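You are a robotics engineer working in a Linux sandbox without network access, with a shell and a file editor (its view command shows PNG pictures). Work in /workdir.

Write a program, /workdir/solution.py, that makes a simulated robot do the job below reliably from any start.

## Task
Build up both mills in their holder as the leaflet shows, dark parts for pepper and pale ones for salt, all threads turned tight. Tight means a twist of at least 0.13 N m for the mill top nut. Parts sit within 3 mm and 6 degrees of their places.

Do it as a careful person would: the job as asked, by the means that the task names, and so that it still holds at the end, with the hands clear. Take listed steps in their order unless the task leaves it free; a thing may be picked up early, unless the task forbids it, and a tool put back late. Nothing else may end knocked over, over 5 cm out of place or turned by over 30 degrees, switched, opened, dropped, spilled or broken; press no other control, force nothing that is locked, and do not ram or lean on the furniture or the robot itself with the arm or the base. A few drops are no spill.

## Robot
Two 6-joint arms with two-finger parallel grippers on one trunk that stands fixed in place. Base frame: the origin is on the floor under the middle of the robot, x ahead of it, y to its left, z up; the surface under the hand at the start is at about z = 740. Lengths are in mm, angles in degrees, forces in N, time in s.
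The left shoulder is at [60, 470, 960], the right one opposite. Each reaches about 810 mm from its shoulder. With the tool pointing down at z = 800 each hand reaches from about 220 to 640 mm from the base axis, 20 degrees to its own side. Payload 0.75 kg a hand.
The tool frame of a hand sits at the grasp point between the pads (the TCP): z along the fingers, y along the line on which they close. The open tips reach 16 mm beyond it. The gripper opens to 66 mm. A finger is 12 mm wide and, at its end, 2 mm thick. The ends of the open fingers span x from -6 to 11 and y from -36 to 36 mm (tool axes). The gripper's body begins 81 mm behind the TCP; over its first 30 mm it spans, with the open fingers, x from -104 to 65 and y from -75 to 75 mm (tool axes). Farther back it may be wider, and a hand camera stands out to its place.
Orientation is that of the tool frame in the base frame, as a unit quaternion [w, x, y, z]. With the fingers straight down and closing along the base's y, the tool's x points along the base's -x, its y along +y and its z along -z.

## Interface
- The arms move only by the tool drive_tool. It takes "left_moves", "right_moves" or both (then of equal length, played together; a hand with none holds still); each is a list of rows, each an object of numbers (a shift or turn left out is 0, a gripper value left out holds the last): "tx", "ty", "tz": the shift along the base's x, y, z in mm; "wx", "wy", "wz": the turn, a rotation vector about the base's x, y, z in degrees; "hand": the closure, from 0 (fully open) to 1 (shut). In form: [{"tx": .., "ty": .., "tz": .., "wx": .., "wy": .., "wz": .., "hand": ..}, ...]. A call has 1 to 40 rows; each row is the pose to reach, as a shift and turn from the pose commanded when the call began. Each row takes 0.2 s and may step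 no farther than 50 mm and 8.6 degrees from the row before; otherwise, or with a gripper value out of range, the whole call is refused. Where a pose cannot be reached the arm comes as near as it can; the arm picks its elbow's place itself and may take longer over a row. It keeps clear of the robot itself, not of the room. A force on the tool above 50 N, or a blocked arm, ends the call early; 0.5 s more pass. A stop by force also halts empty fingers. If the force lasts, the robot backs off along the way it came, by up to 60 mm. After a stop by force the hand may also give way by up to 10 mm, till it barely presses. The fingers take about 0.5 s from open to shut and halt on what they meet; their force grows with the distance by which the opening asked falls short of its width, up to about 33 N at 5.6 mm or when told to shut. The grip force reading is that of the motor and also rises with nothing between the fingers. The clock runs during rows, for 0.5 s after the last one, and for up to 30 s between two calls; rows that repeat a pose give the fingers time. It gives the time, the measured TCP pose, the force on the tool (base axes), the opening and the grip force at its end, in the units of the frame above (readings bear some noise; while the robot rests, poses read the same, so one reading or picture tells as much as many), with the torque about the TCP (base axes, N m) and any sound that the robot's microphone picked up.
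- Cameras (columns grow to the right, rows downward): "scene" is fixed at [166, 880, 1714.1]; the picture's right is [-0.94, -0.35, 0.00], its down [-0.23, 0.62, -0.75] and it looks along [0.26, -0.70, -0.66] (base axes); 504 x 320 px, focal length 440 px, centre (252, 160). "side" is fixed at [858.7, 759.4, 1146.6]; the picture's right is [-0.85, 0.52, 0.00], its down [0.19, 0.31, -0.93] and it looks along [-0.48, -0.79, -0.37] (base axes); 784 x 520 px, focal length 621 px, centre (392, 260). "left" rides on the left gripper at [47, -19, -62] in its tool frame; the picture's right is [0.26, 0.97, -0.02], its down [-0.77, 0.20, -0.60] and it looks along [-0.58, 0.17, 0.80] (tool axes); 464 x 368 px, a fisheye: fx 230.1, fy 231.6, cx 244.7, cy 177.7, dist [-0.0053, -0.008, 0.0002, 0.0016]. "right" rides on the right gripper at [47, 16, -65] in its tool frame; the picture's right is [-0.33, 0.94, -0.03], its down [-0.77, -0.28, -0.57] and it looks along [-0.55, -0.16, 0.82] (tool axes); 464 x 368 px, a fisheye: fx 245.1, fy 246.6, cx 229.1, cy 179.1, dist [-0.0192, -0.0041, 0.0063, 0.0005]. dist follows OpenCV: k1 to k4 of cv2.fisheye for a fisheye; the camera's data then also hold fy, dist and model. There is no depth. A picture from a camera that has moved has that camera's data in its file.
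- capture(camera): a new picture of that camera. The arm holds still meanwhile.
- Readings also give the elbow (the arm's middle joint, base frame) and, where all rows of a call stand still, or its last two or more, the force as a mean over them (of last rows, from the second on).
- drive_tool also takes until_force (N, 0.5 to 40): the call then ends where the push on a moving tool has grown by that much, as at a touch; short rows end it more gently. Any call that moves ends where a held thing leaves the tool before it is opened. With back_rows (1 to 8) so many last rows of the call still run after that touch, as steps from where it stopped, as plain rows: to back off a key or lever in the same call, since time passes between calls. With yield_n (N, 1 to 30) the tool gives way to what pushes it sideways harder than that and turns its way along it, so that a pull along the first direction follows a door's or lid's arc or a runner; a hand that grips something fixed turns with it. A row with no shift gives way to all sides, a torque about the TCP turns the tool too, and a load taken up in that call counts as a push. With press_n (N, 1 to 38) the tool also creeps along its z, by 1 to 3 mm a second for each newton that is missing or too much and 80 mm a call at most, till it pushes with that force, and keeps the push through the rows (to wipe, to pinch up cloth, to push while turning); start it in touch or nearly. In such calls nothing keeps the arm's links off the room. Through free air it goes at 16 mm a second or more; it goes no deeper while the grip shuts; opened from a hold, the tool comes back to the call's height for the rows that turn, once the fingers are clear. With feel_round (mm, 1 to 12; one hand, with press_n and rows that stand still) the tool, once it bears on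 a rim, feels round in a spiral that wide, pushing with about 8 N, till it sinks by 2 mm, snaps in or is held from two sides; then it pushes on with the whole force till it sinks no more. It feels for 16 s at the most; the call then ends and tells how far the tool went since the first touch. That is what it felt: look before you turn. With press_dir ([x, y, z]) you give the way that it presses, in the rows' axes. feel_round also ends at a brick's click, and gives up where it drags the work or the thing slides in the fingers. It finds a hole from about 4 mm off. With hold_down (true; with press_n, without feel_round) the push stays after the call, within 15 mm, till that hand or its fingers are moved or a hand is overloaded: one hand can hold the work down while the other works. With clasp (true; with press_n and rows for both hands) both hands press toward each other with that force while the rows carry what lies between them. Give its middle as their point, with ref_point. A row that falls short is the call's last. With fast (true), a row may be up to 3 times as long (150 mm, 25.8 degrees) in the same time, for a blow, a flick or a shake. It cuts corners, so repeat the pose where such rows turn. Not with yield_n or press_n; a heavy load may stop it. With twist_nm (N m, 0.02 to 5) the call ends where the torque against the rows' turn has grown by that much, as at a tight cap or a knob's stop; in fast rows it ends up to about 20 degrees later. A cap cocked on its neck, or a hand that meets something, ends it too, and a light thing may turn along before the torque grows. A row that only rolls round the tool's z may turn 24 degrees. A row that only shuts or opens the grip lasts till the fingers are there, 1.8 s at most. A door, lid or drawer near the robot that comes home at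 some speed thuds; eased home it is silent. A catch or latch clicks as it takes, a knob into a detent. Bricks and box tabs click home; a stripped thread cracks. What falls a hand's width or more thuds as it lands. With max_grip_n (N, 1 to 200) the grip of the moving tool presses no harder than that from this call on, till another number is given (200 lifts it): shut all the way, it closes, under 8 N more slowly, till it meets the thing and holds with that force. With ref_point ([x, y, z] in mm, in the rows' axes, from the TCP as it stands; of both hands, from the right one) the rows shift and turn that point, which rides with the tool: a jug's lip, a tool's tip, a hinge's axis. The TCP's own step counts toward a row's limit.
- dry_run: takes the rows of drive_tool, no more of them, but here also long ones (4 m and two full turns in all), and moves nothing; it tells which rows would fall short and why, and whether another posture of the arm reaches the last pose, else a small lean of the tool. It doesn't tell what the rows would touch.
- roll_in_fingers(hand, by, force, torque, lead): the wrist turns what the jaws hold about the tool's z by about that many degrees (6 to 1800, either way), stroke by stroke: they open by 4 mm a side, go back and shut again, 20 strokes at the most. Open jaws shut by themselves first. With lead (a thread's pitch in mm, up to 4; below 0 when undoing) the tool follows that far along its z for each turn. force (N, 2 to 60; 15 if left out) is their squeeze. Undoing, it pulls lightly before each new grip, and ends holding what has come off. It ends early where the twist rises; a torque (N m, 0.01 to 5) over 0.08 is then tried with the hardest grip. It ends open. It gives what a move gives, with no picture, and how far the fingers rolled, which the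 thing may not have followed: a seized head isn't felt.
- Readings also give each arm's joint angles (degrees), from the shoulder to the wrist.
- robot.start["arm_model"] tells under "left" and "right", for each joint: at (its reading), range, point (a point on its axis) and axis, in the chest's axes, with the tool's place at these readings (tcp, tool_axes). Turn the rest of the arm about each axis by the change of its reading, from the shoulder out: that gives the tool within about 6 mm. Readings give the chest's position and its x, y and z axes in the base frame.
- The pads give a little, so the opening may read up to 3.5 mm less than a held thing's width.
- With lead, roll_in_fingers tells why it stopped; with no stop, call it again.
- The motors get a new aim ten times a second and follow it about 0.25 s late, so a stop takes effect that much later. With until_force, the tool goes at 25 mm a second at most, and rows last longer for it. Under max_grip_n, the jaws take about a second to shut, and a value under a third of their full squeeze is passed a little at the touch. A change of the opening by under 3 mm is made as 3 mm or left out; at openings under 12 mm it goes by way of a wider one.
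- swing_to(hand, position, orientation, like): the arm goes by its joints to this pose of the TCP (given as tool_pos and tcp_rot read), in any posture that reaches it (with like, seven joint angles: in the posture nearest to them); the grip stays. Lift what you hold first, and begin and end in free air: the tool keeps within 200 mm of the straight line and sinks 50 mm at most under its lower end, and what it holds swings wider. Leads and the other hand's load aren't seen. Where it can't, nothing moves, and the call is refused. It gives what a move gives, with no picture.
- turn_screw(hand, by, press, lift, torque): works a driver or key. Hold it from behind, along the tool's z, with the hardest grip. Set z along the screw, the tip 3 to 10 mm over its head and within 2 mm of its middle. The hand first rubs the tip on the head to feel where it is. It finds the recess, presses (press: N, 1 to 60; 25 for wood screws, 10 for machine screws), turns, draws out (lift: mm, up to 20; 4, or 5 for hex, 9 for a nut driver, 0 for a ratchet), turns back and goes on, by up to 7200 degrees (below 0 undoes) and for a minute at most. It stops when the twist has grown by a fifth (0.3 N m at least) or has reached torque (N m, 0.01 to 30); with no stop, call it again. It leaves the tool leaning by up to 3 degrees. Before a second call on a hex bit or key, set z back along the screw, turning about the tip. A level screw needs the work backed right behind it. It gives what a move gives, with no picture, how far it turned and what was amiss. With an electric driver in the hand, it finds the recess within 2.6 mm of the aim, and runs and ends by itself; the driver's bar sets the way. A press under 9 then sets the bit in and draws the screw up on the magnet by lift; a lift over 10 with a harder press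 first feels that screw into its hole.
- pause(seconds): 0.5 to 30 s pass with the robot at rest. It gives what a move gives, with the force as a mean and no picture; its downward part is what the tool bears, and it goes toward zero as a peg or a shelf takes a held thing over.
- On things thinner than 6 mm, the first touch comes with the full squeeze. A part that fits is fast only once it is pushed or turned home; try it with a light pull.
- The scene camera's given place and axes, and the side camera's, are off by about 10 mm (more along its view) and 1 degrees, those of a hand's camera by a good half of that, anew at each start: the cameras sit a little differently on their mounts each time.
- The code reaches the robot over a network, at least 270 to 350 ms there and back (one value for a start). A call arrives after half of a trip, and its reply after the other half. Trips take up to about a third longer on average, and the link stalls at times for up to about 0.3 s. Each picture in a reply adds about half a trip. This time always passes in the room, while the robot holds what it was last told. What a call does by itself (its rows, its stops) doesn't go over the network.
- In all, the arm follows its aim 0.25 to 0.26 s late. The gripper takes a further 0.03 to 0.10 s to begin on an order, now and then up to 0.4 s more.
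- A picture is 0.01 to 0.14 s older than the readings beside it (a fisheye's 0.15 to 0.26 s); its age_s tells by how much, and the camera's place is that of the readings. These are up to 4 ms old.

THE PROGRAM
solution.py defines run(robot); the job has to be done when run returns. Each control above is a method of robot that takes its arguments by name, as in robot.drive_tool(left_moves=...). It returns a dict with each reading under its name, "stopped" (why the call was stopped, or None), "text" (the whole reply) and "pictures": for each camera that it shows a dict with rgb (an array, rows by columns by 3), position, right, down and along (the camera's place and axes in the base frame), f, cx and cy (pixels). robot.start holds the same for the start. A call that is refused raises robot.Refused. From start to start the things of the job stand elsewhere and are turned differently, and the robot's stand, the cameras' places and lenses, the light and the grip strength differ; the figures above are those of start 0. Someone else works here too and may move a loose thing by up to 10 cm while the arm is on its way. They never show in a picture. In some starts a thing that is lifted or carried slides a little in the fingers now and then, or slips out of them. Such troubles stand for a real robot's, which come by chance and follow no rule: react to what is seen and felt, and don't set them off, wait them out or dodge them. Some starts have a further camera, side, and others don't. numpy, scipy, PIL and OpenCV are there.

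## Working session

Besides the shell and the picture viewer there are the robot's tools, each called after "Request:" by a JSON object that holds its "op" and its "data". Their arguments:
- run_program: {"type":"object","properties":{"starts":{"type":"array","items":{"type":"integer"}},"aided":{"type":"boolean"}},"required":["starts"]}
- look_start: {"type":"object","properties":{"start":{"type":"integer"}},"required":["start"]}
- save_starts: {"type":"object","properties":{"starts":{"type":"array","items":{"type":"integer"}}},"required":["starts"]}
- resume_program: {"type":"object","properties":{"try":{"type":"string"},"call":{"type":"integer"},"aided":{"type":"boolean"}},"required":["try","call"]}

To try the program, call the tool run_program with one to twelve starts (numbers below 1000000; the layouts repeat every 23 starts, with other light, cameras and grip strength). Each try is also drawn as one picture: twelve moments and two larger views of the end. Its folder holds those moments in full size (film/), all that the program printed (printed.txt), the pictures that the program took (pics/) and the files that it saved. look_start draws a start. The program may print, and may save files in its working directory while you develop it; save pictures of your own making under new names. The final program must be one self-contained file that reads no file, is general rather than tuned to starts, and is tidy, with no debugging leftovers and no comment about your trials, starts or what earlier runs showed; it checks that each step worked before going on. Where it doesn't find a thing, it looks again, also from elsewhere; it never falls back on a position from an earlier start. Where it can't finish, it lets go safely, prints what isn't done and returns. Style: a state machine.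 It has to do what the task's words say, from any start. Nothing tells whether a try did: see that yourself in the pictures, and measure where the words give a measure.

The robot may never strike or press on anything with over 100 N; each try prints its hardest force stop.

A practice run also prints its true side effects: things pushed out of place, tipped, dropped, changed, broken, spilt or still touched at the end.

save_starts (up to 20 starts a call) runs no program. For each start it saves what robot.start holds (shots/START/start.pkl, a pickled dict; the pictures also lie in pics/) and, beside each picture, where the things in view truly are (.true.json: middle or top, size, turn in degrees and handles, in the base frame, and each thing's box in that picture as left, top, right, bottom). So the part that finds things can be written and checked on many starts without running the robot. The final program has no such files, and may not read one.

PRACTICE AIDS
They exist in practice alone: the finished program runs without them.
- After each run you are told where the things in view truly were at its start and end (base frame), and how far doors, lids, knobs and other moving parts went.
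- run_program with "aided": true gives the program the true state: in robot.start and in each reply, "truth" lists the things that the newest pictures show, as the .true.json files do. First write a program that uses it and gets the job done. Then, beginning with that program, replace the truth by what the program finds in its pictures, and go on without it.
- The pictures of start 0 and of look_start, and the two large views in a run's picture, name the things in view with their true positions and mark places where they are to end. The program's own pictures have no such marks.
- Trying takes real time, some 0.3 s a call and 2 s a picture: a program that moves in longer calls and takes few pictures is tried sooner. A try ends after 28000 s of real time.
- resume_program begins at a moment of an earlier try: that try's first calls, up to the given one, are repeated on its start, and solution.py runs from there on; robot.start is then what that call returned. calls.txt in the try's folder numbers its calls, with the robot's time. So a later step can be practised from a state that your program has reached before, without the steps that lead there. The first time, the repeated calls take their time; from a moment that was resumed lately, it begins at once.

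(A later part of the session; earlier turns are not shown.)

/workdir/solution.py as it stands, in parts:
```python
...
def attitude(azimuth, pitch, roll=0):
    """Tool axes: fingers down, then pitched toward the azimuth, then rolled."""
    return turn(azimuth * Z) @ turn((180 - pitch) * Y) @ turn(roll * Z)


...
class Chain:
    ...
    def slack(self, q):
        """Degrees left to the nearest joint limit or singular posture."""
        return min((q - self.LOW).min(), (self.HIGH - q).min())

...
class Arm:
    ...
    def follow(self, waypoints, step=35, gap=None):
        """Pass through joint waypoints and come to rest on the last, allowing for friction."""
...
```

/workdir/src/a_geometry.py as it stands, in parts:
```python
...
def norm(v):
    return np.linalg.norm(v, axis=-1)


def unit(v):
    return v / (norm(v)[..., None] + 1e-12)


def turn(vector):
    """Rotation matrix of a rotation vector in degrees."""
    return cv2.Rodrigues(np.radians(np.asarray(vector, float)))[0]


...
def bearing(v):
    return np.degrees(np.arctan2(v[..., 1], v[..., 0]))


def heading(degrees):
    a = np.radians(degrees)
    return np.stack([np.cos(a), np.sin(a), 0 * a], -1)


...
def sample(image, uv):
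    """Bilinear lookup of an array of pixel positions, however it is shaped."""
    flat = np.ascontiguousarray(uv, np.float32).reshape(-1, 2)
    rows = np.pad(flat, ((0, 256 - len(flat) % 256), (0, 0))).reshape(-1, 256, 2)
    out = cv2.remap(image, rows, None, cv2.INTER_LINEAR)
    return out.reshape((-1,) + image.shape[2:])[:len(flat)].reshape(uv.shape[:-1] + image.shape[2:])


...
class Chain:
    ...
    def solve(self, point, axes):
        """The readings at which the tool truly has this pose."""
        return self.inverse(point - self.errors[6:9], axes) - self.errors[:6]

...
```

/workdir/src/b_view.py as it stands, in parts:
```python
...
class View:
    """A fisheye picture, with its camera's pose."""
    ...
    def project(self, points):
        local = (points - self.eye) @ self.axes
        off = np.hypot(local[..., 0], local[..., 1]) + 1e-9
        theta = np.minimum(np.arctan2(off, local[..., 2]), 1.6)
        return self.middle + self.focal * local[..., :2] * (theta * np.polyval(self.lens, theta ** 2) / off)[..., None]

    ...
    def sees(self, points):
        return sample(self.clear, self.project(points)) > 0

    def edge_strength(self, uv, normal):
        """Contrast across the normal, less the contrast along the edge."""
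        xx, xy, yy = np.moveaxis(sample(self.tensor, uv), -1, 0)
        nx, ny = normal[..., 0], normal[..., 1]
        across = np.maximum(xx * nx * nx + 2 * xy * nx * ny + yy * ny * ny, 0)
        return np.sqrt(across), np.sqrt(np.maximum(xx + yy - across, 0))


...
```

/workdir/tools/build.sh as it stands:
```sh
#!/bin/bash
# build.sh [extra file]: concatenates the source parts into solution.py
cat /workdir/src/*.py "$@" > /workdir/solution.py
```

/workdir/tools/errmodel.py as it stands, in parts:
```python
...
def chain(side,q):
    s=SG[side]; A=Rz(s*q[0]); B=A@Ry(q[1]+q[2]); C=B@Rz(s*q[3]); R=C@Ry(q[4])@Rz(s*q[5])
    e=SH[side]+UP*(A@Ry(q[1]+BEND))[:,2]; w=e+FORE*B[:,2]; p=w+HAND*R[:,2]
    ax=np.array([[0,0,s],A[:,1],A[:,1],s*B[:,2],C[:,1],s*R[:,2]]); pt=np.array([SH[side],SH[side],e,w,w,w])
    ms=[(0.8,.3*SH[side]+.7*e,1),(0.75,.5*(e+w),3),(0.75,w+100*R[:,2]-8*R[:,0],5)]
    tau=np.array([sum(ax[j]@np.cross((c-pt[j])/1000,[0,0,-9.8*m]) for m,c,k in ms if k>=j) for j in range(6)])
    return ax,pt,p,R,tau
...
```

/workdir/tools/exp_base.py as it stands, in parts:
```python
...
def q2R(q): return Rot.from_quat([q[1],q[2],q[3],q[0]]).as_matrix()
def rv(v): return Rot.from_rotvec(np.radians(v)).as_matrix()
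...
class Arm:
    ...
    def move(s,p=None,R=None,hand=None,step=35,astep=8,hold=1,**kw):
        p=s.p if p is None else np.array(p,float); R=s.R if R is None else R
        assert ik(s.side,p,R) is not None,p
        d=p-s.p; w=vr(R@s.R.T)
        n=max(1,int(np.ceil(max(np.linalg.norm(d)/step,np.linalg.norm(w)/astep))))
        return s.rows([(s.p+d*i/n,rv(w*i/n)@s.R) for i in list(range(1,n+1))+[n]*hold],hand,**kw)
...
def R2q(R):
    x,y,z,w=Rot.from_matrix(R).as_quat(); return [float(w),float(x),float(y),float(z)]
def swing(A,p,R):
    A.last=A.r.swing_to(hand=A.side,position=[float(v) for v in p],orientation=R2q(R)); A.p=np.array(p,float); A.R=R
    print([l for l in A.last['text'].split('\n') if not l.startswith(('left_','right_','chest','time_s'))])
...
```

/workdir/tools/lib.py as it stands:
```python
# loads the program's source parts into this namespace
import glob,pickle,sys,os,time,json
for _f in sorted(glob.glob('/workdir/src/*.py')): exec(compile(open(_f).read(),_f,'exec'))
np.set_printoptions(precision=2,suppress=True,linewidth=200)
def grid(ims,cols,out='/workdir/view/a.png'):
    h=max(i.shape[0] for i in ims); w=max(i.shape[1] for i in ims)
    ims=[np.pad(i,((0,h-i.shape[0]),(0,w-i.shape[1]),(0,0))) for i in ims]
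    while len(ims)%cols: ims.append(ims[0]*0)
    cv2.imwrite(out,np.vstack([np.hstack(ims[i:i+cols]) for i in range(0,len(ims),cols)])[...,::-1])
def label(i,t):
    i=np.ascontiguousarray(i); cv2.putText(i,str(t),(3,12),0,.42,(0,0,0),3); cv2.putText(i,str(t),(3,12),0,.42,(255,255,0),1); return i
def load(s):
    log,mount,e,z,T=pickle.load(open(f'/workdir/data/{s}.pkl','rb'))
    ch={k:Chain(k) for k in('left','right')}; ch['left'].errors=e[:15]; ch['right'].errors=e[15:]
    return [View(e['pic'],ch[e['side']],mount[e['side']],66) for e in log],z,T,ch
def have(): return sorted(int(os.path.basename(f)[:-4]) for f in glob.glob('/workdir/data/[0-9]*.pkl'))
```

View /workdir/view/a.png

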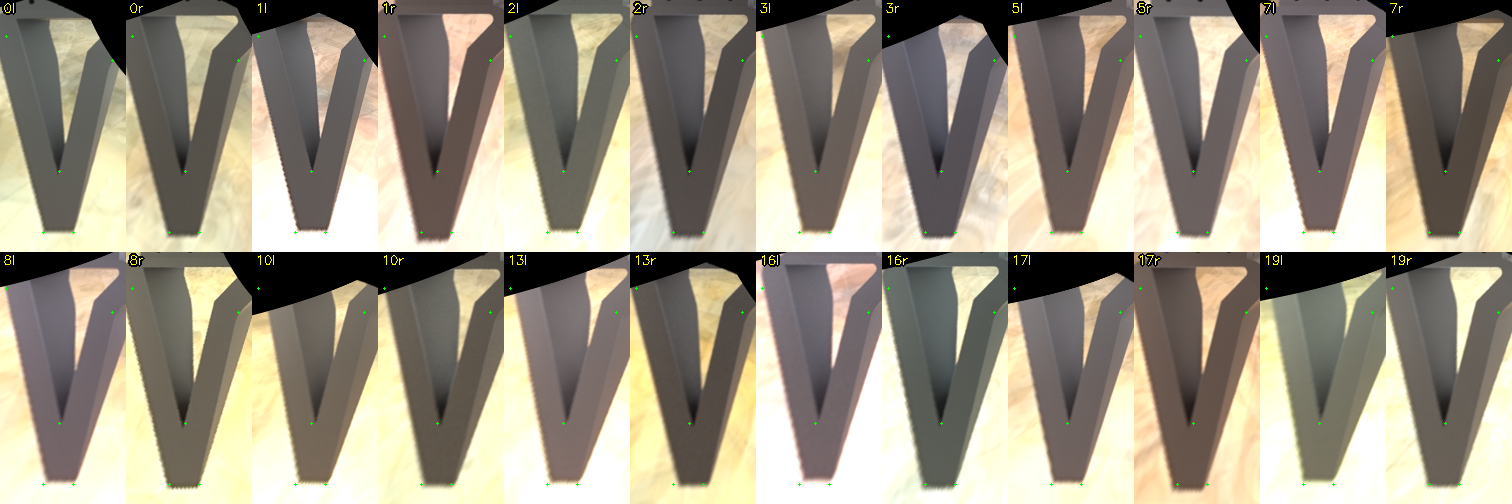

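```bash
cd /workdir; cat > src/d_shapes.py <<'EOF'


# ------------------------------------------------------------------ shapes

class Turned:
    """A solid of revolution, from its half section: (radius, height) up the outside, then down the bore."""

    def __init__(self, *section):
        self.section = np.array(section, float)
        self.radius, self.height = self.section.max(0)
        self.section[:, 1] -= self.height / 2
        self.sides = np.roll(self.section, -1, 0) - self.section
        self.normals = unit(self.sides)[:, ::-1] * [1, -1]
        self.sharp = (self.normals * np.roll(self.normals, 1, 0)).sum(1) < 0.8
        solid = np.zeros((int(self.height * 8), int(self.radius * 8)), np.uint8)
        cv2.fillPoly(solid, [np.int32(np.array(section) * 8)], 1)
        self.solid = cv2.erode(solid, np.ones((4, 4)))

    def contour(self, eye, spacing):
        """Points and tangents of the outline and rims that show from the eye, all in the solid's frame."""
        toward, far = bearing(eye), np.hypot(eye[0], eye[1]) + 1e-6
        (r, z), (nr, nz) = self.section.T, self.normals.T
        count = np.ceil(2 * np.pi * r / spacing).astype(int)
        i, share = spread_over(count)
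        facing = [nr[k] * (far * np.cos(2 * np.pi * share) - r[i]) + nz[k] * (eye[2] - z[i]) > 0 for k in (i, i - 1)]
        shows = np.where(self.sharp[i], facing[0] | facing[1], facing[0] != facing[1])
        i, out = i[shows], heading(toward + 360 * share[shows])
        points, tangents = [out * r[i, None] + Z * z[i, None]], [out[:, [1, 0, 2]] * [-1, 1, 0]]
        graze = (r - nz * (eye[2] - z) / (nr + 1e-9)) / far
        i, share = spread_over(np.round(norm(self.sides) / spacing).astype(int) * ((abs(graze) < 1) & (nr > 0)))
        at = self.section[i] + share[:, None] * self.sides[i]
        for way in (-1, 1):
            out = heading(toward + way * np.degrees(np.arccos(graze[i])))
            points.append(out * at[:, :1] + Z * at[:, 1:])
            tangents.append(unit(out * self.sides[i, :1] + Z * self.sides[i, 1:]))
        points, tangents = np.concatenate(points), np.concatenate(tangents)
        shows = ~self.hides(points, eye)
        return points[shows], tangents[shows]

    def hides(self, points, eye):
        way = unit(eye - points)
        reach = np.hypot(self.radius, self.height / 2)
        nearest = -(points * way).sum(1)
        along = np.linspace(np.maximum(nearest - reach, 1), np.maximum(nearest + reach, 1), 24, axis=1)
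        ray = points[:, None] + way[:, None] * along[..., None]
        return sample(self.solid, 8 * np.stack([norm(ray[..., :2]), ray[..., 2] + self.height / 2], -1)).any(1)


def spread_over(counts):
    """For so many even samples on each item: the item's number and the share of the way along it."""
    item = np.repeat(np.arange(len(counts)), counts)
    return item, (np.arange(len(item)) - (np.cumsum(counts) - counts)[item] + 0.5) / counts[item]


SHAPES = {
    "shaft": Turned((0, 0), (10, 0), (10, 7), (12, 7), (6.3, 22), (2.5, 22), (2.5, 150.9), (0, 150.9)),
    "ring": Turned((16.5, 0), (16.5, 15.2), (8.7, 15.2), (13.3, 0)),
    "spring": Turned((5.6, 0), (5.6, 26.7), (4.1, 26.7), (4.1, 0)),
    "body": Turned((22.8, 0), (23.9, 12), (23.5, 25), (20.5, 45), (20.5, 60), (23, 85), (23.3, 100),
                   (18.7, 100), (18.7, 95.5), (14, 95.5), (14, 17), (17.5, 17), (17.5, 0)),
    "guide": Turned((17.85, 0), (17.85, 4), (8.2, 4), (8.2, 16.2), (3.3, 16.2), (3.3, 1.5), (4.6, 0)),
    "head": Turned((21, 0), (23.4, 10), (23, 18), (20, 27), (12, 33), (3.3, 34.3), (3.3, 18), (9, 13), (9, 0)),
    "nut": Turned((7, 0), (11.9, 5), (11.9, 12), (8, 16), (0, 17.6), (0, 10), (2.5, 10), (2.5, 1.5), (4, 0)),
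}


class Thing:
    """Something that was seen: its middle, its axes and how well the pictures bear it out."""

    def __init__(self, kind, middle, axes, scale):
        self.kind, self.shape, self.scale = kind, SHAPES[kind], scale
        self.middle, self.axes = np.array(middle, float), axes
        self.support = 0.0

    @property
    def axis(self):
        return self.axes[:, 2]

    def local(self, points):
        return (points - self.middle) @ self.axes / self.scale

    def edges(self, view, spacing, others=()):
        """Its edges in a view: points, pixels, normals, and how the edges shift as the points move."""
        points, tangents = self.shape.contour(self.local(view.eye), spacing * norm(view.eye - self.middle) / 240)
        points, tangents = self.middle + self.scale * points @ self.axes.T, tangents @ self.axes.T
        shows = view.sees(points)
        for other in others:
            shows &= ~other.shape.hides(other.local(points), other.local(view.eye))
        points, tangents = points[shows], tangents[shows]
        across = unit(np.cross(points - view.eye, tangents))
        uv, ahead, aside = view.project(np.stack([points, points + 0.1 * tangents, points + 0.1 * across]))
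        normal = unit(ahead - uv)[:, ::-1] * [1, -1]
        return points, uv, normal, across * 10 * ((aside - uv) * normal).sum(1)[:, None]


def edge_peaks(view, uv, normal, reach):
    """Edges on either side of expected ones: their offsets in pixels and their weights from 0 to 1."""
    steps = np.arange(-reach - 1, reach + 2)
    across, along = view.edge_strength(uv[:, None] + steps[:, None] * normal[:, None], normal[:, None])
    before, here, after = across[:, :-2], across[:, 1:-1], across[:, 2:]
    offset = steps[1:-1] + np.clip(0.5 * (after - before) / np.maximum(2 * here - before - after, 1e-3), -0.5, 0.5)
    strength = np.maximum(here - 1.5 * along[:, 1:-1], 0) ** 2 * (here > before) * (here >= after)
    return offset, strength / (strength + 9)


def fit(thing, views, shift=10.0, tilt=10.0, stretch=0.0, spin=0.0, blurs=(4, 2, 1, 0.6), others=()):
    """Move the thing till its edges lie on those in the views.

    shift (mm), tilt and spin (degrees) and stretch tell how far it may be expected to be off.
    """
    spread = np.r_[np.ones(3) * shift, np.radians([tilt, tilt, spin]), stretch] + 1e-6
    total = np.zeros(7)
    for blur in blurs:
        rows, peaks = [], []
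        for view in views:
            points, uv, normal, gain = thing.edges(view, max(2, blur), others)
            arm = points - thing.middle
            rows.append(np.c_[gain, np.cross(arm, gain) @ thing.axes, (arm * gain).sum(1)])
            peaks.append(edge_peaks(view, uv, normal, int(2.5 * blur + 1)))
        slope, (offset, weight) = np.concatenate(rows), np.concatenate(peaks, 1)
        change = np.zeros(7)
        for _ in range(8):
            near = weight * np.exp(-0.5 * ((offset - (slope @ change)[:, None]) / blur) ** 2)
            share = near / (near.sum(1, keepdims=True) + 0.3) / blur ** 2 / 6
            information = slope.T * share.sum(1) @ slope + np.diag(spread ** -2.0)
            change = np.linalg.solve(information, slope.T @ (share * offset).sum(1) - total / spread ** 2)
        total += change
        thing.middle = thing.middle + change[:3]
        thing.axes = thing.axes @ turn(np.degrees(change[3:6]))
        thing.scale *= 1 + change[6]
    thing.support = near.max(1).sum() / (len(near) + 10)
    return thing
EOF
cat >> tools/lib.py <<'EOF'
def crop(v,th,size=300,r=None,draw=True,others=(),at=None,flip=True):
    c=v.project(th.middle if at is None else at)
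    if r is None: r=1.25*np.hypot(th.shape.radius,th.shape.height/2)*240/norm(v.eye-th.middle)
    k=size/(2*r); g=np.stack(np.meshgrid(np.arange(size),np.arange(size)),-1)/k+c-r
    im=cv2.remap(v.rgb,g.astype(np.float32),None,cv2.INTER_CUBIC)
    for t in ([th] if draw is True else draw or []):
        for u in (t.edges(v,max(1,7/k),others)[1]-c+r)*k: cv2.circle(im,tuple((u*16).astype(int)),12,(0,255,0),-1,cv2.LINE_AA,4)
    return np.ascontiguousarray(im[::-1,::-1]) if flip else im
def kind_of(n): return next((k for k in('guide','shaft','spring','ring','body','head','nut','holder') if k in n),None)
EOF
cat > /tmp/z.py <<'EOF'
import sys; sys.path.insert(0,'/workdir/tools')
from lib import *
V,z,T,ch=load(5); mount={v.chain.side:v.mount for v in V}
L={e['tag']:e for f in('009','010') for e in pickle.load(open(f'/workdir/runs/{f}_start5/log.pkl','rb')) if 'tag' in e}
ims=[]
for k,dz in(('nut',9),('ring',10),('head',8),('guide',13),('spring',14),('body',39)):
    e=L[k+' own']; s=e['side']; v=View(e['pic'],ch[s],mount[s],e['read'][s+'_finger_gap'])
    th=Thing(k,v.tool+v.tool_axes@[2.5,0,dz],v.tool_axes@turn(180*X),1.045)
    fit(th,[v],3,2,blurs=(8,4,2,1,.6)); print(k,(th.middle-v.tool)@v.tool_axes,th.axis@v.tool_axes,th.support)
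    ims.append(crop(v,th,440))
grid(ims,3)
EOF
python /tmp/z.py
```

```text
nut [2.95 1.17 6.06] [ 0.01  0.01 -1.  ] 0.5390918078944597
ring [ 2.99  0.94 12.39] [-0.02  0.03 -1.  ] 0.5788750304339674
head [4.01 2.3  5.99] [-0.02 -0.03 -1.  ] 0.4819268281297267
guide [ 4.74  0.27 14.6 ] [ 0.05 -0.01 -1.  ] 0.4755013609484041
spring [ 1.4   0.7  14.97] [-0.01  0.01 -1.  ] 0.6463136445423471
body [ 3.58  1.22 39.  ] [-0.01 -0.01 -1.  ] 0.40528492286679557
```

View /workdir/view/a.png

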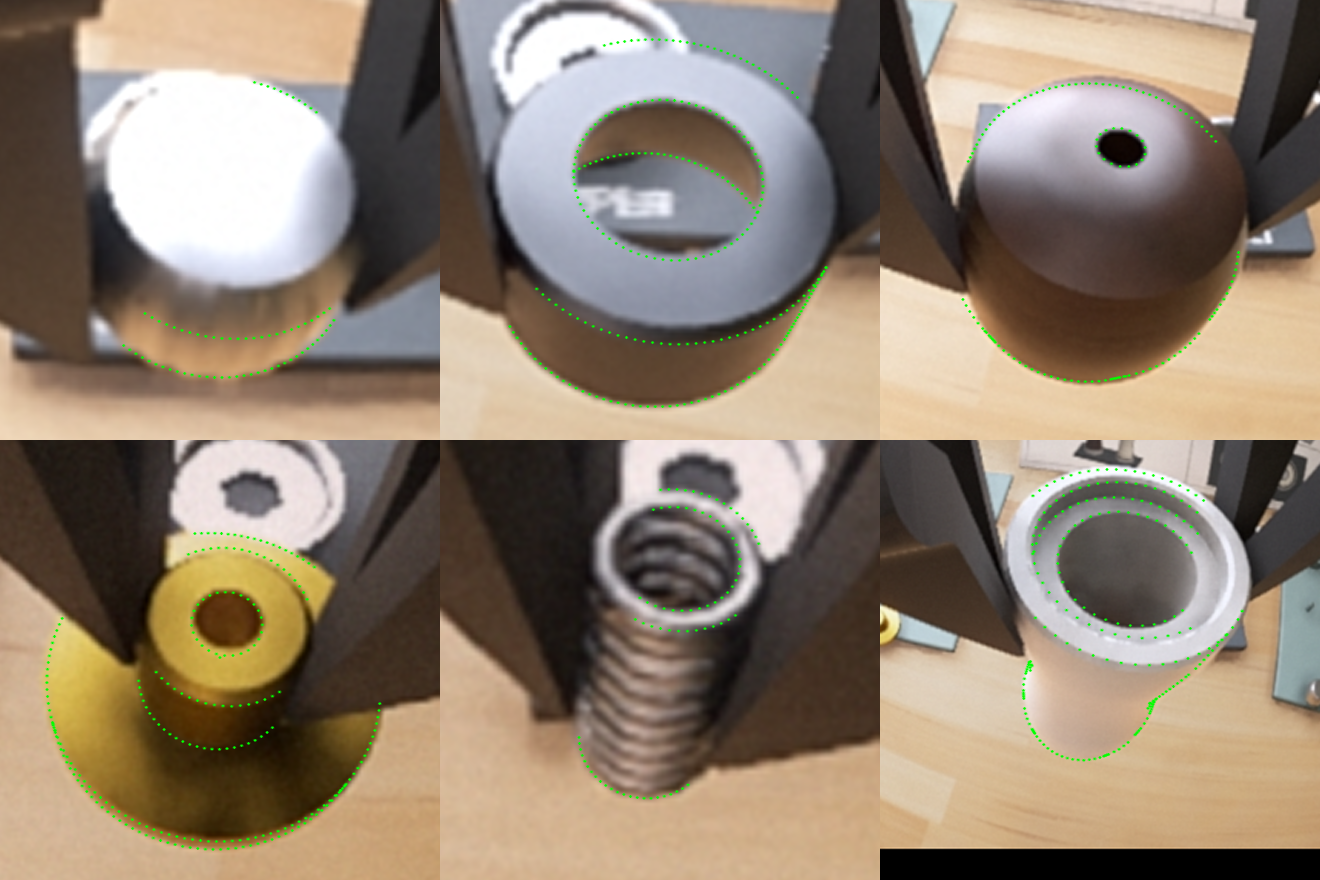

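```bash
cd /workdir; cat > tools/devstate.py <<'EOF'
# prints code that carries a start's calibration into an experiment
from lib import *
s=int(sys.argv[1]); V,z,T,ch=load(s); mount={v.chain.side:v.mount for v in V}; P=[]
for t in T:
    k=kind_of(t['name'])
    if k in SHAPES and k!='holder':
        th=Thing(k,t['centre'],np.eye(3),[u for u in T if 'holder' in u['name']][0]['size'][0]/200); vs=[v for v in V if v.sees(th.middle) and norm(v.eye-th.middle)<420]
        fit(th,vs,10,2,blurs=(8,4,2,1,.6)); P.append((t['name'],th.middle.round(2).tolist())); print(t['name'],t['centre'],th.middle-t['centre'],len(vs),round(th.support,2),file=sys.stderr)
print('import pickle\nTABLE=',z,'\nPARTS=',P,'\nDEV=',{k:(ch[k].errors.tolist(),mount[k][0].tolist(),mount[k][1].tolist()) for k in ch})
print('''
np.set_printoptions(precision=2,suppress=True,linewidth=200)
LOG=[]
def dev_arms(robot):
    arms=[Arm(robot,s) for s in('left','right')]
    for a in arms:
        e,p,R=map(np.array,DEV[a.side]); a.chain.errors=e; a.mounts=[(p,R)]
        p,A=a.pose; a.swing(a.chain.solve(np.r_[p[:2],max(p[2],980)],A)); home(a)
    return arms
def go(a,p,A,**k):
    q=a.chain.solve(np.array(p,float),A); assert a.chain.slack(q)>-5,(p,q); a.follow([q],**k)
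def line(a,p,A=None,**k):
    p0,A0=a.pose; A=A0 if A is None else A
    a.follow([a.chain.solve(x,A) for x in np.linspace(p0,p,int(norm(p-p0)/20)+2)[1:]],**k)
def home(a): go(a,[280,-350*a.chain.sign,1000.],attitude(30*a.chain.sign,0))
def snap(a,tag=''):
    c=a.robot.capture(camera=a.side); LOG.append(dict(side=a.side,pic=c['pictures'][a.side],gap=a.gap,tag=tag,truth=c.get('truth')))
    pickle.dump(LOG,open('log.pkl','wb')); return View(c['pictures'][a.side],a.chain,a.mounts[0],a.gap)
def part(name,x,y): return min((np.array(p) for n,p in PARTS if name in n),key=lambda p:norm(p[:2]-[x,y]))
''')
EOF
cd tools; python devstate.py 5 > /tmp/dev5.py; cat > exp_run.py <<'EOF'
def run(robot):
    L,R=dev_arms(robot)
    for a,name,x,y,az in((L,'spring',448,342,15),(L,'guide',434,165,0),(L,'body',561,306,-50),(L,'head',561,173,0),(R,'nut',434,-246,-5),(R,'ring',415,-412,-25),(R,'head',552,-393,40),(R,'holder',512,-58,0)):
        if name=='holder': c=np.array([516,-110,TABLE+30]); h=0; r=35
        else: c=part(name,x,y); h=SHAPES[name].height/2; r=SHAPES[name].radius
        A=attitude(az,38); p=c-heading(az)*(r+12)+Z*max(0,26-h)
        go(a,np.r_[p[:2],950],A); line(a,p); snap(a,name); line(a,p+30*Z); snap(a,name); line(a,np.r_[p[:2],950])
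        if x<450 or y<-300 or name=='body':
            for roll in(0,90):
                A=attitude(az,5,roll*a.chain.sign); p=c+Z*(h+28)-A[:,0]*10
                go(a,np.r_[p[:2],950],A); line(a,p); snap(a,name); line(a,np.r_[p[:2],950])
        if name=='holder':
            for roll in(0,90,150):
                A=attitude(35,20,roll); p=c+Z*45-A[:,0]*20
                go(a,np.r_[p[:2],950],A); line(a,p); snap(a,name); line(a,np.r_[p[:2],950])
        home(a)
EOF
./build.sh /tmp/dev5.py exp_run.py
cat > fake.py <<'EOF'
# dry check of an experiment: perfect kinematic robot
import sys,pickle,numpy as np,runpy,os
from exp_base import rv,q2R,R2q
g=runpy.run_path('/workdir/solution.py')
class Fake:
    def __init__(s):
        s.start=pickle.load(open('/workdir/shots/5/start.pkl','rb')); s.st={k:v for k,v in s.start.items() if k!='pictures'}; s.st['text']='time_s'; s.st['stopped']=None; s.n=0
    def drive_tool(s,left_moves=None,right_moves=None,**kw):
        for side,m in(('left',left_moves),('right',right_moves)):
            if not m: continue
            r=m[-1]; s.st[side+'_tool_pos']=list(np.array(s.st[side+'_tool_pos'])+[r.get(k,0) for k in('tx','ty','tz')])
            s.st[side+'_tcp_rot']=R2q(rv([r.get(k,0) for k in('wx','wy','wz')])@q2R(s.st[side+'_tcp_rot']))
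        return dict(s.st)
    def swing_to(s,hand,position,orientation,**kw):
        s.st[hand+'_tool_pos']=position; s.st[hand+'_tcp_rot']=orientation; return dict(s.st)
    def pause(s,seconds): return dict(s.st)
    def roll_in_fingers(s,**kw): return dict(s.st)
    def capture(s,camera): return s.start
f=Fake(); os.chdir('/tmp'); g['run'](f); print('ok')
EOF
python fake.py
```

```text
okpepper grinder shaft [612.0, -284.0, 818.0] [-4.14 -4.05  4.6 ] 8 0.47
pepper grinder ring [415.0, -412.0, 747.0] [-4.32 -3.01 -1.43] 7 0.64
mill spring [448.0, 342.0, 745.0] [-2.76 -1.84 -0.34] 11 0.32
pepper mill body [561.0, 306.0, 792.0] [-2.82 -2.21 -3.17] 10 0.57
shaft guide [434.0, 165.0, 748.0] [-3.08 -2.14 -1.23] 7 0.51
pepper mill head [552.0, -393.0, 757.0] [-4.3  -2.7   0.59] 7 0.55
salt grinder shaft [622.0, 142.0, 818.0] [-2.98 -3.31 -2.56] 8 0.46
salt grinder ring [620.0, -202.0, 739.0] [-3.79 -3.17 -1.84] 8 0.54
mill spring [524.0, -289.0, 753.0] [-4.84 -3.34  0.48] 11 0.23
salt mill body [504.0, -240.0, 792.0] [-2.87 -2.41 -2.81] 12 0.43
shaft guide [635.0, 259.0, 748.0] [-2.59 -1.99 -2.41] 9 0.51
salt mill head [561.0, 173.0, 757.0] [-2.64 -2.22  2.06] 8 0.44
mill top nut [564.0, 237.0, 749.0] [-1.58  0.17  1.44] 11 0.19
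mill top nut [434.0, -246.0, 749.0] [-3.85 -3.05 -0.71] 11 0.23
```

Request:
{"op": "run_program", "data": {"starts": [5], "aided": true}}

```text
start 5: the program ran to its end; ended at 261 s after 122 calls; force stops 0; side effects: none; picture: runs/013_start5/film.png
truly, at the start (base frame, mm): mill holder middle [512.0, -58.0, 746.0], turned -82.0 degrees; pepper grinder shaft middle [612.0, -284.0, 818.0], turned 159.0 degrees; pepper grinder ring middle [415.0, -412.0, 747.0], turned 97.0 degrees; mill spring middle [448.0, 342.0, 745.0], turned -91.0 degrees; pepper mill body middle [561.0, 306.0, 792.0], turned -24.0 degrees; shaft guide middle [434.0, 165.0, 748.0], turned -140.0 degrees; pepper mill head middle [552.0, -393.0, 757.0], turned 127.0 degrees; salt grinder shaft middle [622.0, 142.0, 818.0], turned -30.0 degrees; salt grinder ring middle [620.0, -202.0, 739.0], turned -46.0 degrees; mill spring middle [524.0, -289.0, 753.0], turned -73.0 degrees; salt mill body middle [504.0, -240.0, 792.0], turned 28.0 degrees; shaft guide middle [635.0, 259.0, 748.0], turned -159.0 degrees; salt mill head middle [561.0, 173.0, 757.0], turned 160.0 degrees; mill top nut middle [564.0, 237.0, 749.0], turned -170.0 degrees; mill top nut middle [434.0, -246.0, 749.0], turned 71.0 degrees; parts board middle [542.0, 208.0, 742.0], turned -88.0 degrees
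truly, at the end (base frame, mm): mill holder middle [512.0, -58.0, 746.0], turned -82.0 degrees; pepper grinder shaft middle [612.0, -284.0, 818.0], turned 159.0 degrees; pepper grinder ring middle [415.0, -412.0, 747.0], turned 97.0 degrees; mill spring middle [448.0, 342.0, 745.0], turned -91.0 degrees; pepper mill body middle [561.0, 306.0, 792.0], turned -24.0 degrees; shaft guide middle [434.0, 165.0, 748.0], turned -140.0 degrees; pepper mill head middle [472.0, -369.0, 757.0], turned 138.0 degrees; salt grinder shaft middle [622.0, 142.0, 818.0], turned -30.0 degrees; salt grinder ring middle [620.0, -202.0, 739.0], turned -46.0 degrees; mill spring middle [524.0, -289.0, 753.0], turned -73.0 degrees; salt mill body middle [504.0, -240.0, 792.0], turned 28.0 degrees; shaft guide middle [635.0, 259.0, 748.0], turned -159.0 degrees; salt mill head middle [561.0, 173.0, 757.0], turned 160.0 degrees; mill top nut middle [564.0, 237.0, 749.0], turned -170.0 degrees; mill top nut middle [434.0, -246.0, 749.0], turned 71.0 degrees; parts board middle [521.0, -336.0, 742.0], turned -102.0 degrees
```

```bash
cd /workdir/tools; cat > prof.py <<'EOF'
from lib import *
exec(open('/tmp/dev5.py').read())
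V,z,T,ch=load(5); mount={v.chain.side:v.mount for v in V}
L=pickle.load(open('/workdir/runs/013_start5/log.pkl','rb'))
W={}
for e in L: W.setdefault((e['tag'],e['side']),[]).append(View(e['pic'],ch[e['side']],mount[e['side']],66))
if __name__=='__main__':
  print([(e['tag'],[t['centre'] for t in e['truth'] if t['name']=='pepper mill head']) for e in L[-11:]])
  ims=[]
  for name,side,x,y,zz in(('spring','left',448,342,0),('guide','left',434,165,7.3),('body','left',561,306,7.3),('head','left',561,173,7.3),('nut','right',434,-246,7.3),('ring','right',415,-412,7.3)):
    vs=W[name,side]; th=Thing(name,part(name,x,y),np.eye(3),1.045); fit(th,vs,5,0,blurs=(6,3,2,1)); print(name,th.middle-Z*(z+th.shape.height*1.045/2),th.support)
    th.middle[2]=z+zz+th.shape.height*1.045/2
    ims.append(crop(vs[0],th,480))
  grid(ims,3)
EOF
python prof.py
```

```text
[('ring', [[552.0, -393.0, 757.0]]), ('ring', [[552.0, -393.0, 757.0]]), ('head', [[472.0, -369.0, 757.0]]), ('head', [[472.0, -369.0, 757.0]]), ('head', [[472.0, -369.0, 757.0]]), ('head', [[472.0, -369.0, 757.0]]), ('holder', [[472.0, -369.0, 757.0]]), ('holder', [[472.0, -369.0, 757.0]]), ('holder', [[472.0, -369.0, 757.0]]), ('holder', [[472.0, -369.0, 757.0]]), ('holder', [[472.0, -369.0, 757.0]])]
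spring [444.95 340.25  -0.2 ] 0.4267356579955428
guide [429.65 162.75   9.14] 0.5304696582379663
body [557.79 304.53   7.81] 0.5174857065306178
head [553.89 170.03   9.86] 0.4436377246058595
nut [ 429.22 -248.13    8.76] 0.3151582789652705
ring [ 410.44 -414.46    6.71] 0.53282967623599
```

View /workdir/view/a.png

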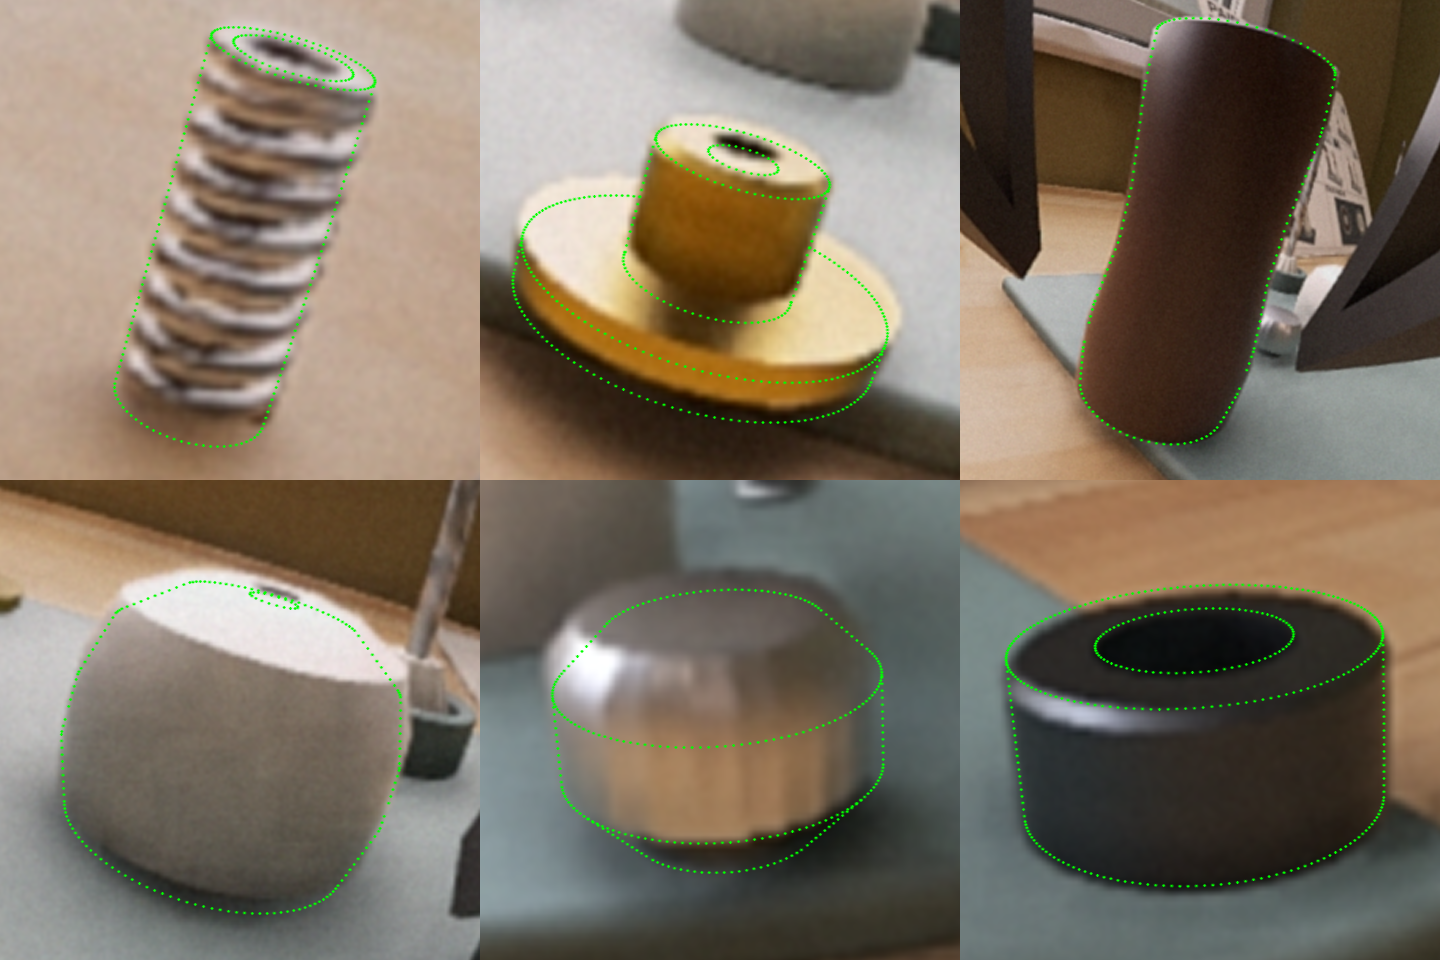

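```bash
cd /workdir/tools; cat > prof2.py <<'EOF'
from prof import *
G={
"ring":[(16.5,0),(16.5,14.2),(15.5,15.2),(8.6,15.2),(13.3,0)],
"spring":[(5.5,0),(5.5,26.5),(4.0,26.5),(4.0,0)],
"body":[(22.8,0),(23.9,12),(23.5,25),(20.7,45),(20.7,60),(23,85),(23.3,99),(22.3,100),(19.5,100),(18.5,99),(18.5,95.5),(14,95.5),(14,17),(17.5,17),(17.5,0)],
"guide":[(17.85,0.5),(17.85,4),(8.1,4),(8.1,15.4),(7.3,16.2),(3.2,16.2),(3.2,1.5),(4.6,0)],
"head":[(21.3,0),(23,7),(23.4,15),(22.5,23),(19.5,30.5),(3.2,34.3),(3.2,18),(9,13),(9,0)],
"nut":[(7,0),(11.9,5),(11.9,13),(9.7,16.5),(7.5,17.6),(0,17.6),(0,10),(2.5,10),(2.5,1.5),(4,0)]}
O={e['tag']:e for f in('009','010') for e in pickle.load(open(f'/workdir/runs/{f}_start5/log.pkl','rb')) if 'tag' in e}
P=[e for e in pickle.load(open(f'/workdir/runs/010_start5/log.pkl','rb')) if 'pic' in e and 'tag' not in e]
mk=lambda e:View(e['pic'],ch[e['side']],mount[e['side']],e['read'][e['side']+'_finger_gap'])
ims=[]
for name,side,x,y,dz in(('guide','left',434,165,14),('body','left',561,306,39),('head','left',561,173,7),('nut','right',434,-246,7),('ring','right',415,-412,12)):
    SHAPES[name]=Turned(*G[name]); S0=np.array(G[name],float); S=S0.copy(); n=len(S)
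    v=mk(O[name+' own']); inst=[(Thing(name,part(name,x,y),np.eye(3),1.045),W[name,side],0),(Thing(name,v.tool+v.tool_axes@[2.5,.5,dz],v.tool_axes@turn(180*X),1.045),[v],2)]
    if name=='head': inst.append((Thing(name,part(name,552,-393),np.eye(3),1.045),[mk(e) for e in P[3:5]],0))
    if name=='body': inst.append((Thing(name,part(name,504,-240),np.eye(3),1.045),[mk(e) for e in P[12:14]]+W['nut','right'][2:],0))
    for blur in(3,2,2,1.5,1.5,1,1,1,.7,.7):
        H=np.eye(2*n)/1**2; fix=[1+2*i for i in range(n) if S0[i,1] in(0,S0[:,1].max())]+[2*i for i in range(n) if S0[i,0] in(0,S0[:,0].max())]; H[fix,fix]=1e6; b=H@(S0-S).ravel()
        for th,vs,tl in inst:
            th.shape=SHAPES[name]=Turned(*S); fit(th,vs,5,tl,blurs=(2*blur,blur)); J=[];r=[];w=[]
            for v in vs:
                p,uv,nm,g=th.edges(v,2); o,wt=edge_peaks(v,uv,nm,8); near=wt*np.exp(-.5*(o/blur)**2); sh=near/(near.sum(1,keepdims=True)+.3)
                l=th.local(p); rz=np.c_[norm(l[:,:2]),l[:,2]]; sp=th.shape
                t=(((rz[:,None]-sp.section)*sp.sides).sum(2)/(sp.sides**2).sum(1)).clip(0,1); i=norm(rz[:,None]-sp.section-t[...,None]*sp.sides).argmin(1); t=t[np.arange(len(i)),i]
                gl=g@th.axes*1.045; d=np.c_[(gl[:,:2]*unit(l[:,:2])).sum(1),gl[:,2]]; j=np.zeros((len(p),n,2)); j[np.arange(len(i)),i]+=d*(1-t)[:,None]; j[np.arange(len(i)),(i+1)%n]+=d*t[:,None]
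                J.append(np.c_[j.reshape(len(p),-1),g]); w.append(sh.sum(1)/blur**2/6); r.append((sh*o).sum(1)/blur**2/6)
            J,r,w=map(np.concatenate,(J,r,w)); h=J.T*w@J; c=J.T@r; K=h[:-3,-3:]@np.linalg.inv(h[-3:,-3:]); H+=h[:-3,:-3]-K@h[-3:,:-3]; b+=c[:-3]-K@c[-3:]
        S=(S+np.linalg.solve(H,b).reshape(n,2)).clip(0)
    print(name,[tuple(x) for x in S.round(1).tolist()]); v=inst[1][1][0]; print('   ',[round(i[0].support,2) for i in inst],inst[0][0].middle[2]-z-S[:,1].max()*1.045/2,(inst[1][0].middle-v.tool)@v.tool_axes)
    ims.append([crop(inst[0][1][0],inst[0][0],300),crop(v,inst[1][0],300)])
grid([i[0] for i in ims]+[i[1] for i in ims],5)
EOF
python prof2.py; cat > /tmp/z.py <<'EOF'
import sys; sys.path.insert(0,'/workdir/tools')
from prof import *
vs=W['holder','right']; ims=[]
A=turn(-82*Z); c=np.array([508.5,-60.7,z])
def ortho(v,h,x0,x1,y0,y1,k):
    G=np.stack(np.broadcast_arrays(np.arange(x0,x1,1/k)[None],np.arange(y1,y0,-1/k)[:,None],h),-1)*1.045@A.T+c
    if isinstance(v,list):
        w=np.array([u.sees(G) for u in v])[...,None]; im=np.uint8((np.array([sample(u.rgb,u.project(G)) for u in v])*w).sum(0)/(w.sum(0)+1e-6))
    else: im=sample(v.rgb,v.project(G)).copy()
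    for x in range(x0,x1,10): im[::6,(x-x0)*k]=255,0,0
    for y in range(y1,y0,-10): im[(y1-y)*k,::6]=255,0,0
    return label(im,f'h{h} x{x0}..{x1} y{y1}..{y0}')
ims=[np.hstack([ortho(V,20,-110,110,-60,60,4),ortho(vs[2],28.6,10,90,-30,50,6)]),np.hstack([ortho(vs[2],21,10,90,-30,50,6),cv2.resize(vs[0].rgb[::-1,::-1][60:300,10:450],None,fx=2,fy=2,interpolation=2)])]
grid(ims,1,'/workdir/view/b.png')
EOF
python /tmp/z.py
```

```text
guide [(17.8, 0.4), (17.9, 4.6), (8.4, 4.9), (7.4, 16.1), (7.3, 16.2), (3.1, 16.2), (3.5, 1.7), (4.6, 0.0)]
    [np.float64(0.47), np.float64(0.6)] 8.67880576023997 [ 4.72  0.23 14.11]
body [(24.4, 0.0), (23.9, 11.6), (24.6, 22.6), (21.1, 44.5), (21.2, 60.2), (24.1, 85.6), (23.6, 99.8), (21.8, 100.0), (19.8, 100.0), (19.6, 98.8), (19.3, 94.0), (14.1, 94.1), (13.1, 16.7), (17.5, 17.0), (17.9, 0.0)]
    [np.float64(0.52), np.float64(0.57), np.float64(0.47)] 8.124291208610927 [ 2.52  0.6  38.69]
head [(23.1, 0.0), (23.6, 7.3), (23.4, 16.0), (23.0, 22.2), (20.4, 29.2), (3.3, 34.3), (3.2, 18.0), (9.0, 13.0), (9.0, 0.0)]
    [np.float64(0.43), np.float64(0.72), np.float64(0.63)] 8.52172740136226 [1.97 0.47 8.87]
nut [(5.7, 0.0), (11.9, 5.0), (11.9, 12.5), (9.5, 16.7), (7.2, 17.6), (0.0, 17.6), (0.0, 10.0), (2.5, 10.0), (2.5, 1.5), (4.0, 0.0)]
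    [np.float64(0.36), np.float64(0.68)] 7.7679727096896425 [1.48 0.12 9.95]
ring [(16.5, 0.0), (16.5, 14.7), (16.0, 15.2), (8.8, 15.2), (14.7, 0.0)]
    [np.float64(0.47), np.float64(0.67)] 6.860479025058654 [ 2.62  0.7  13.25]
```

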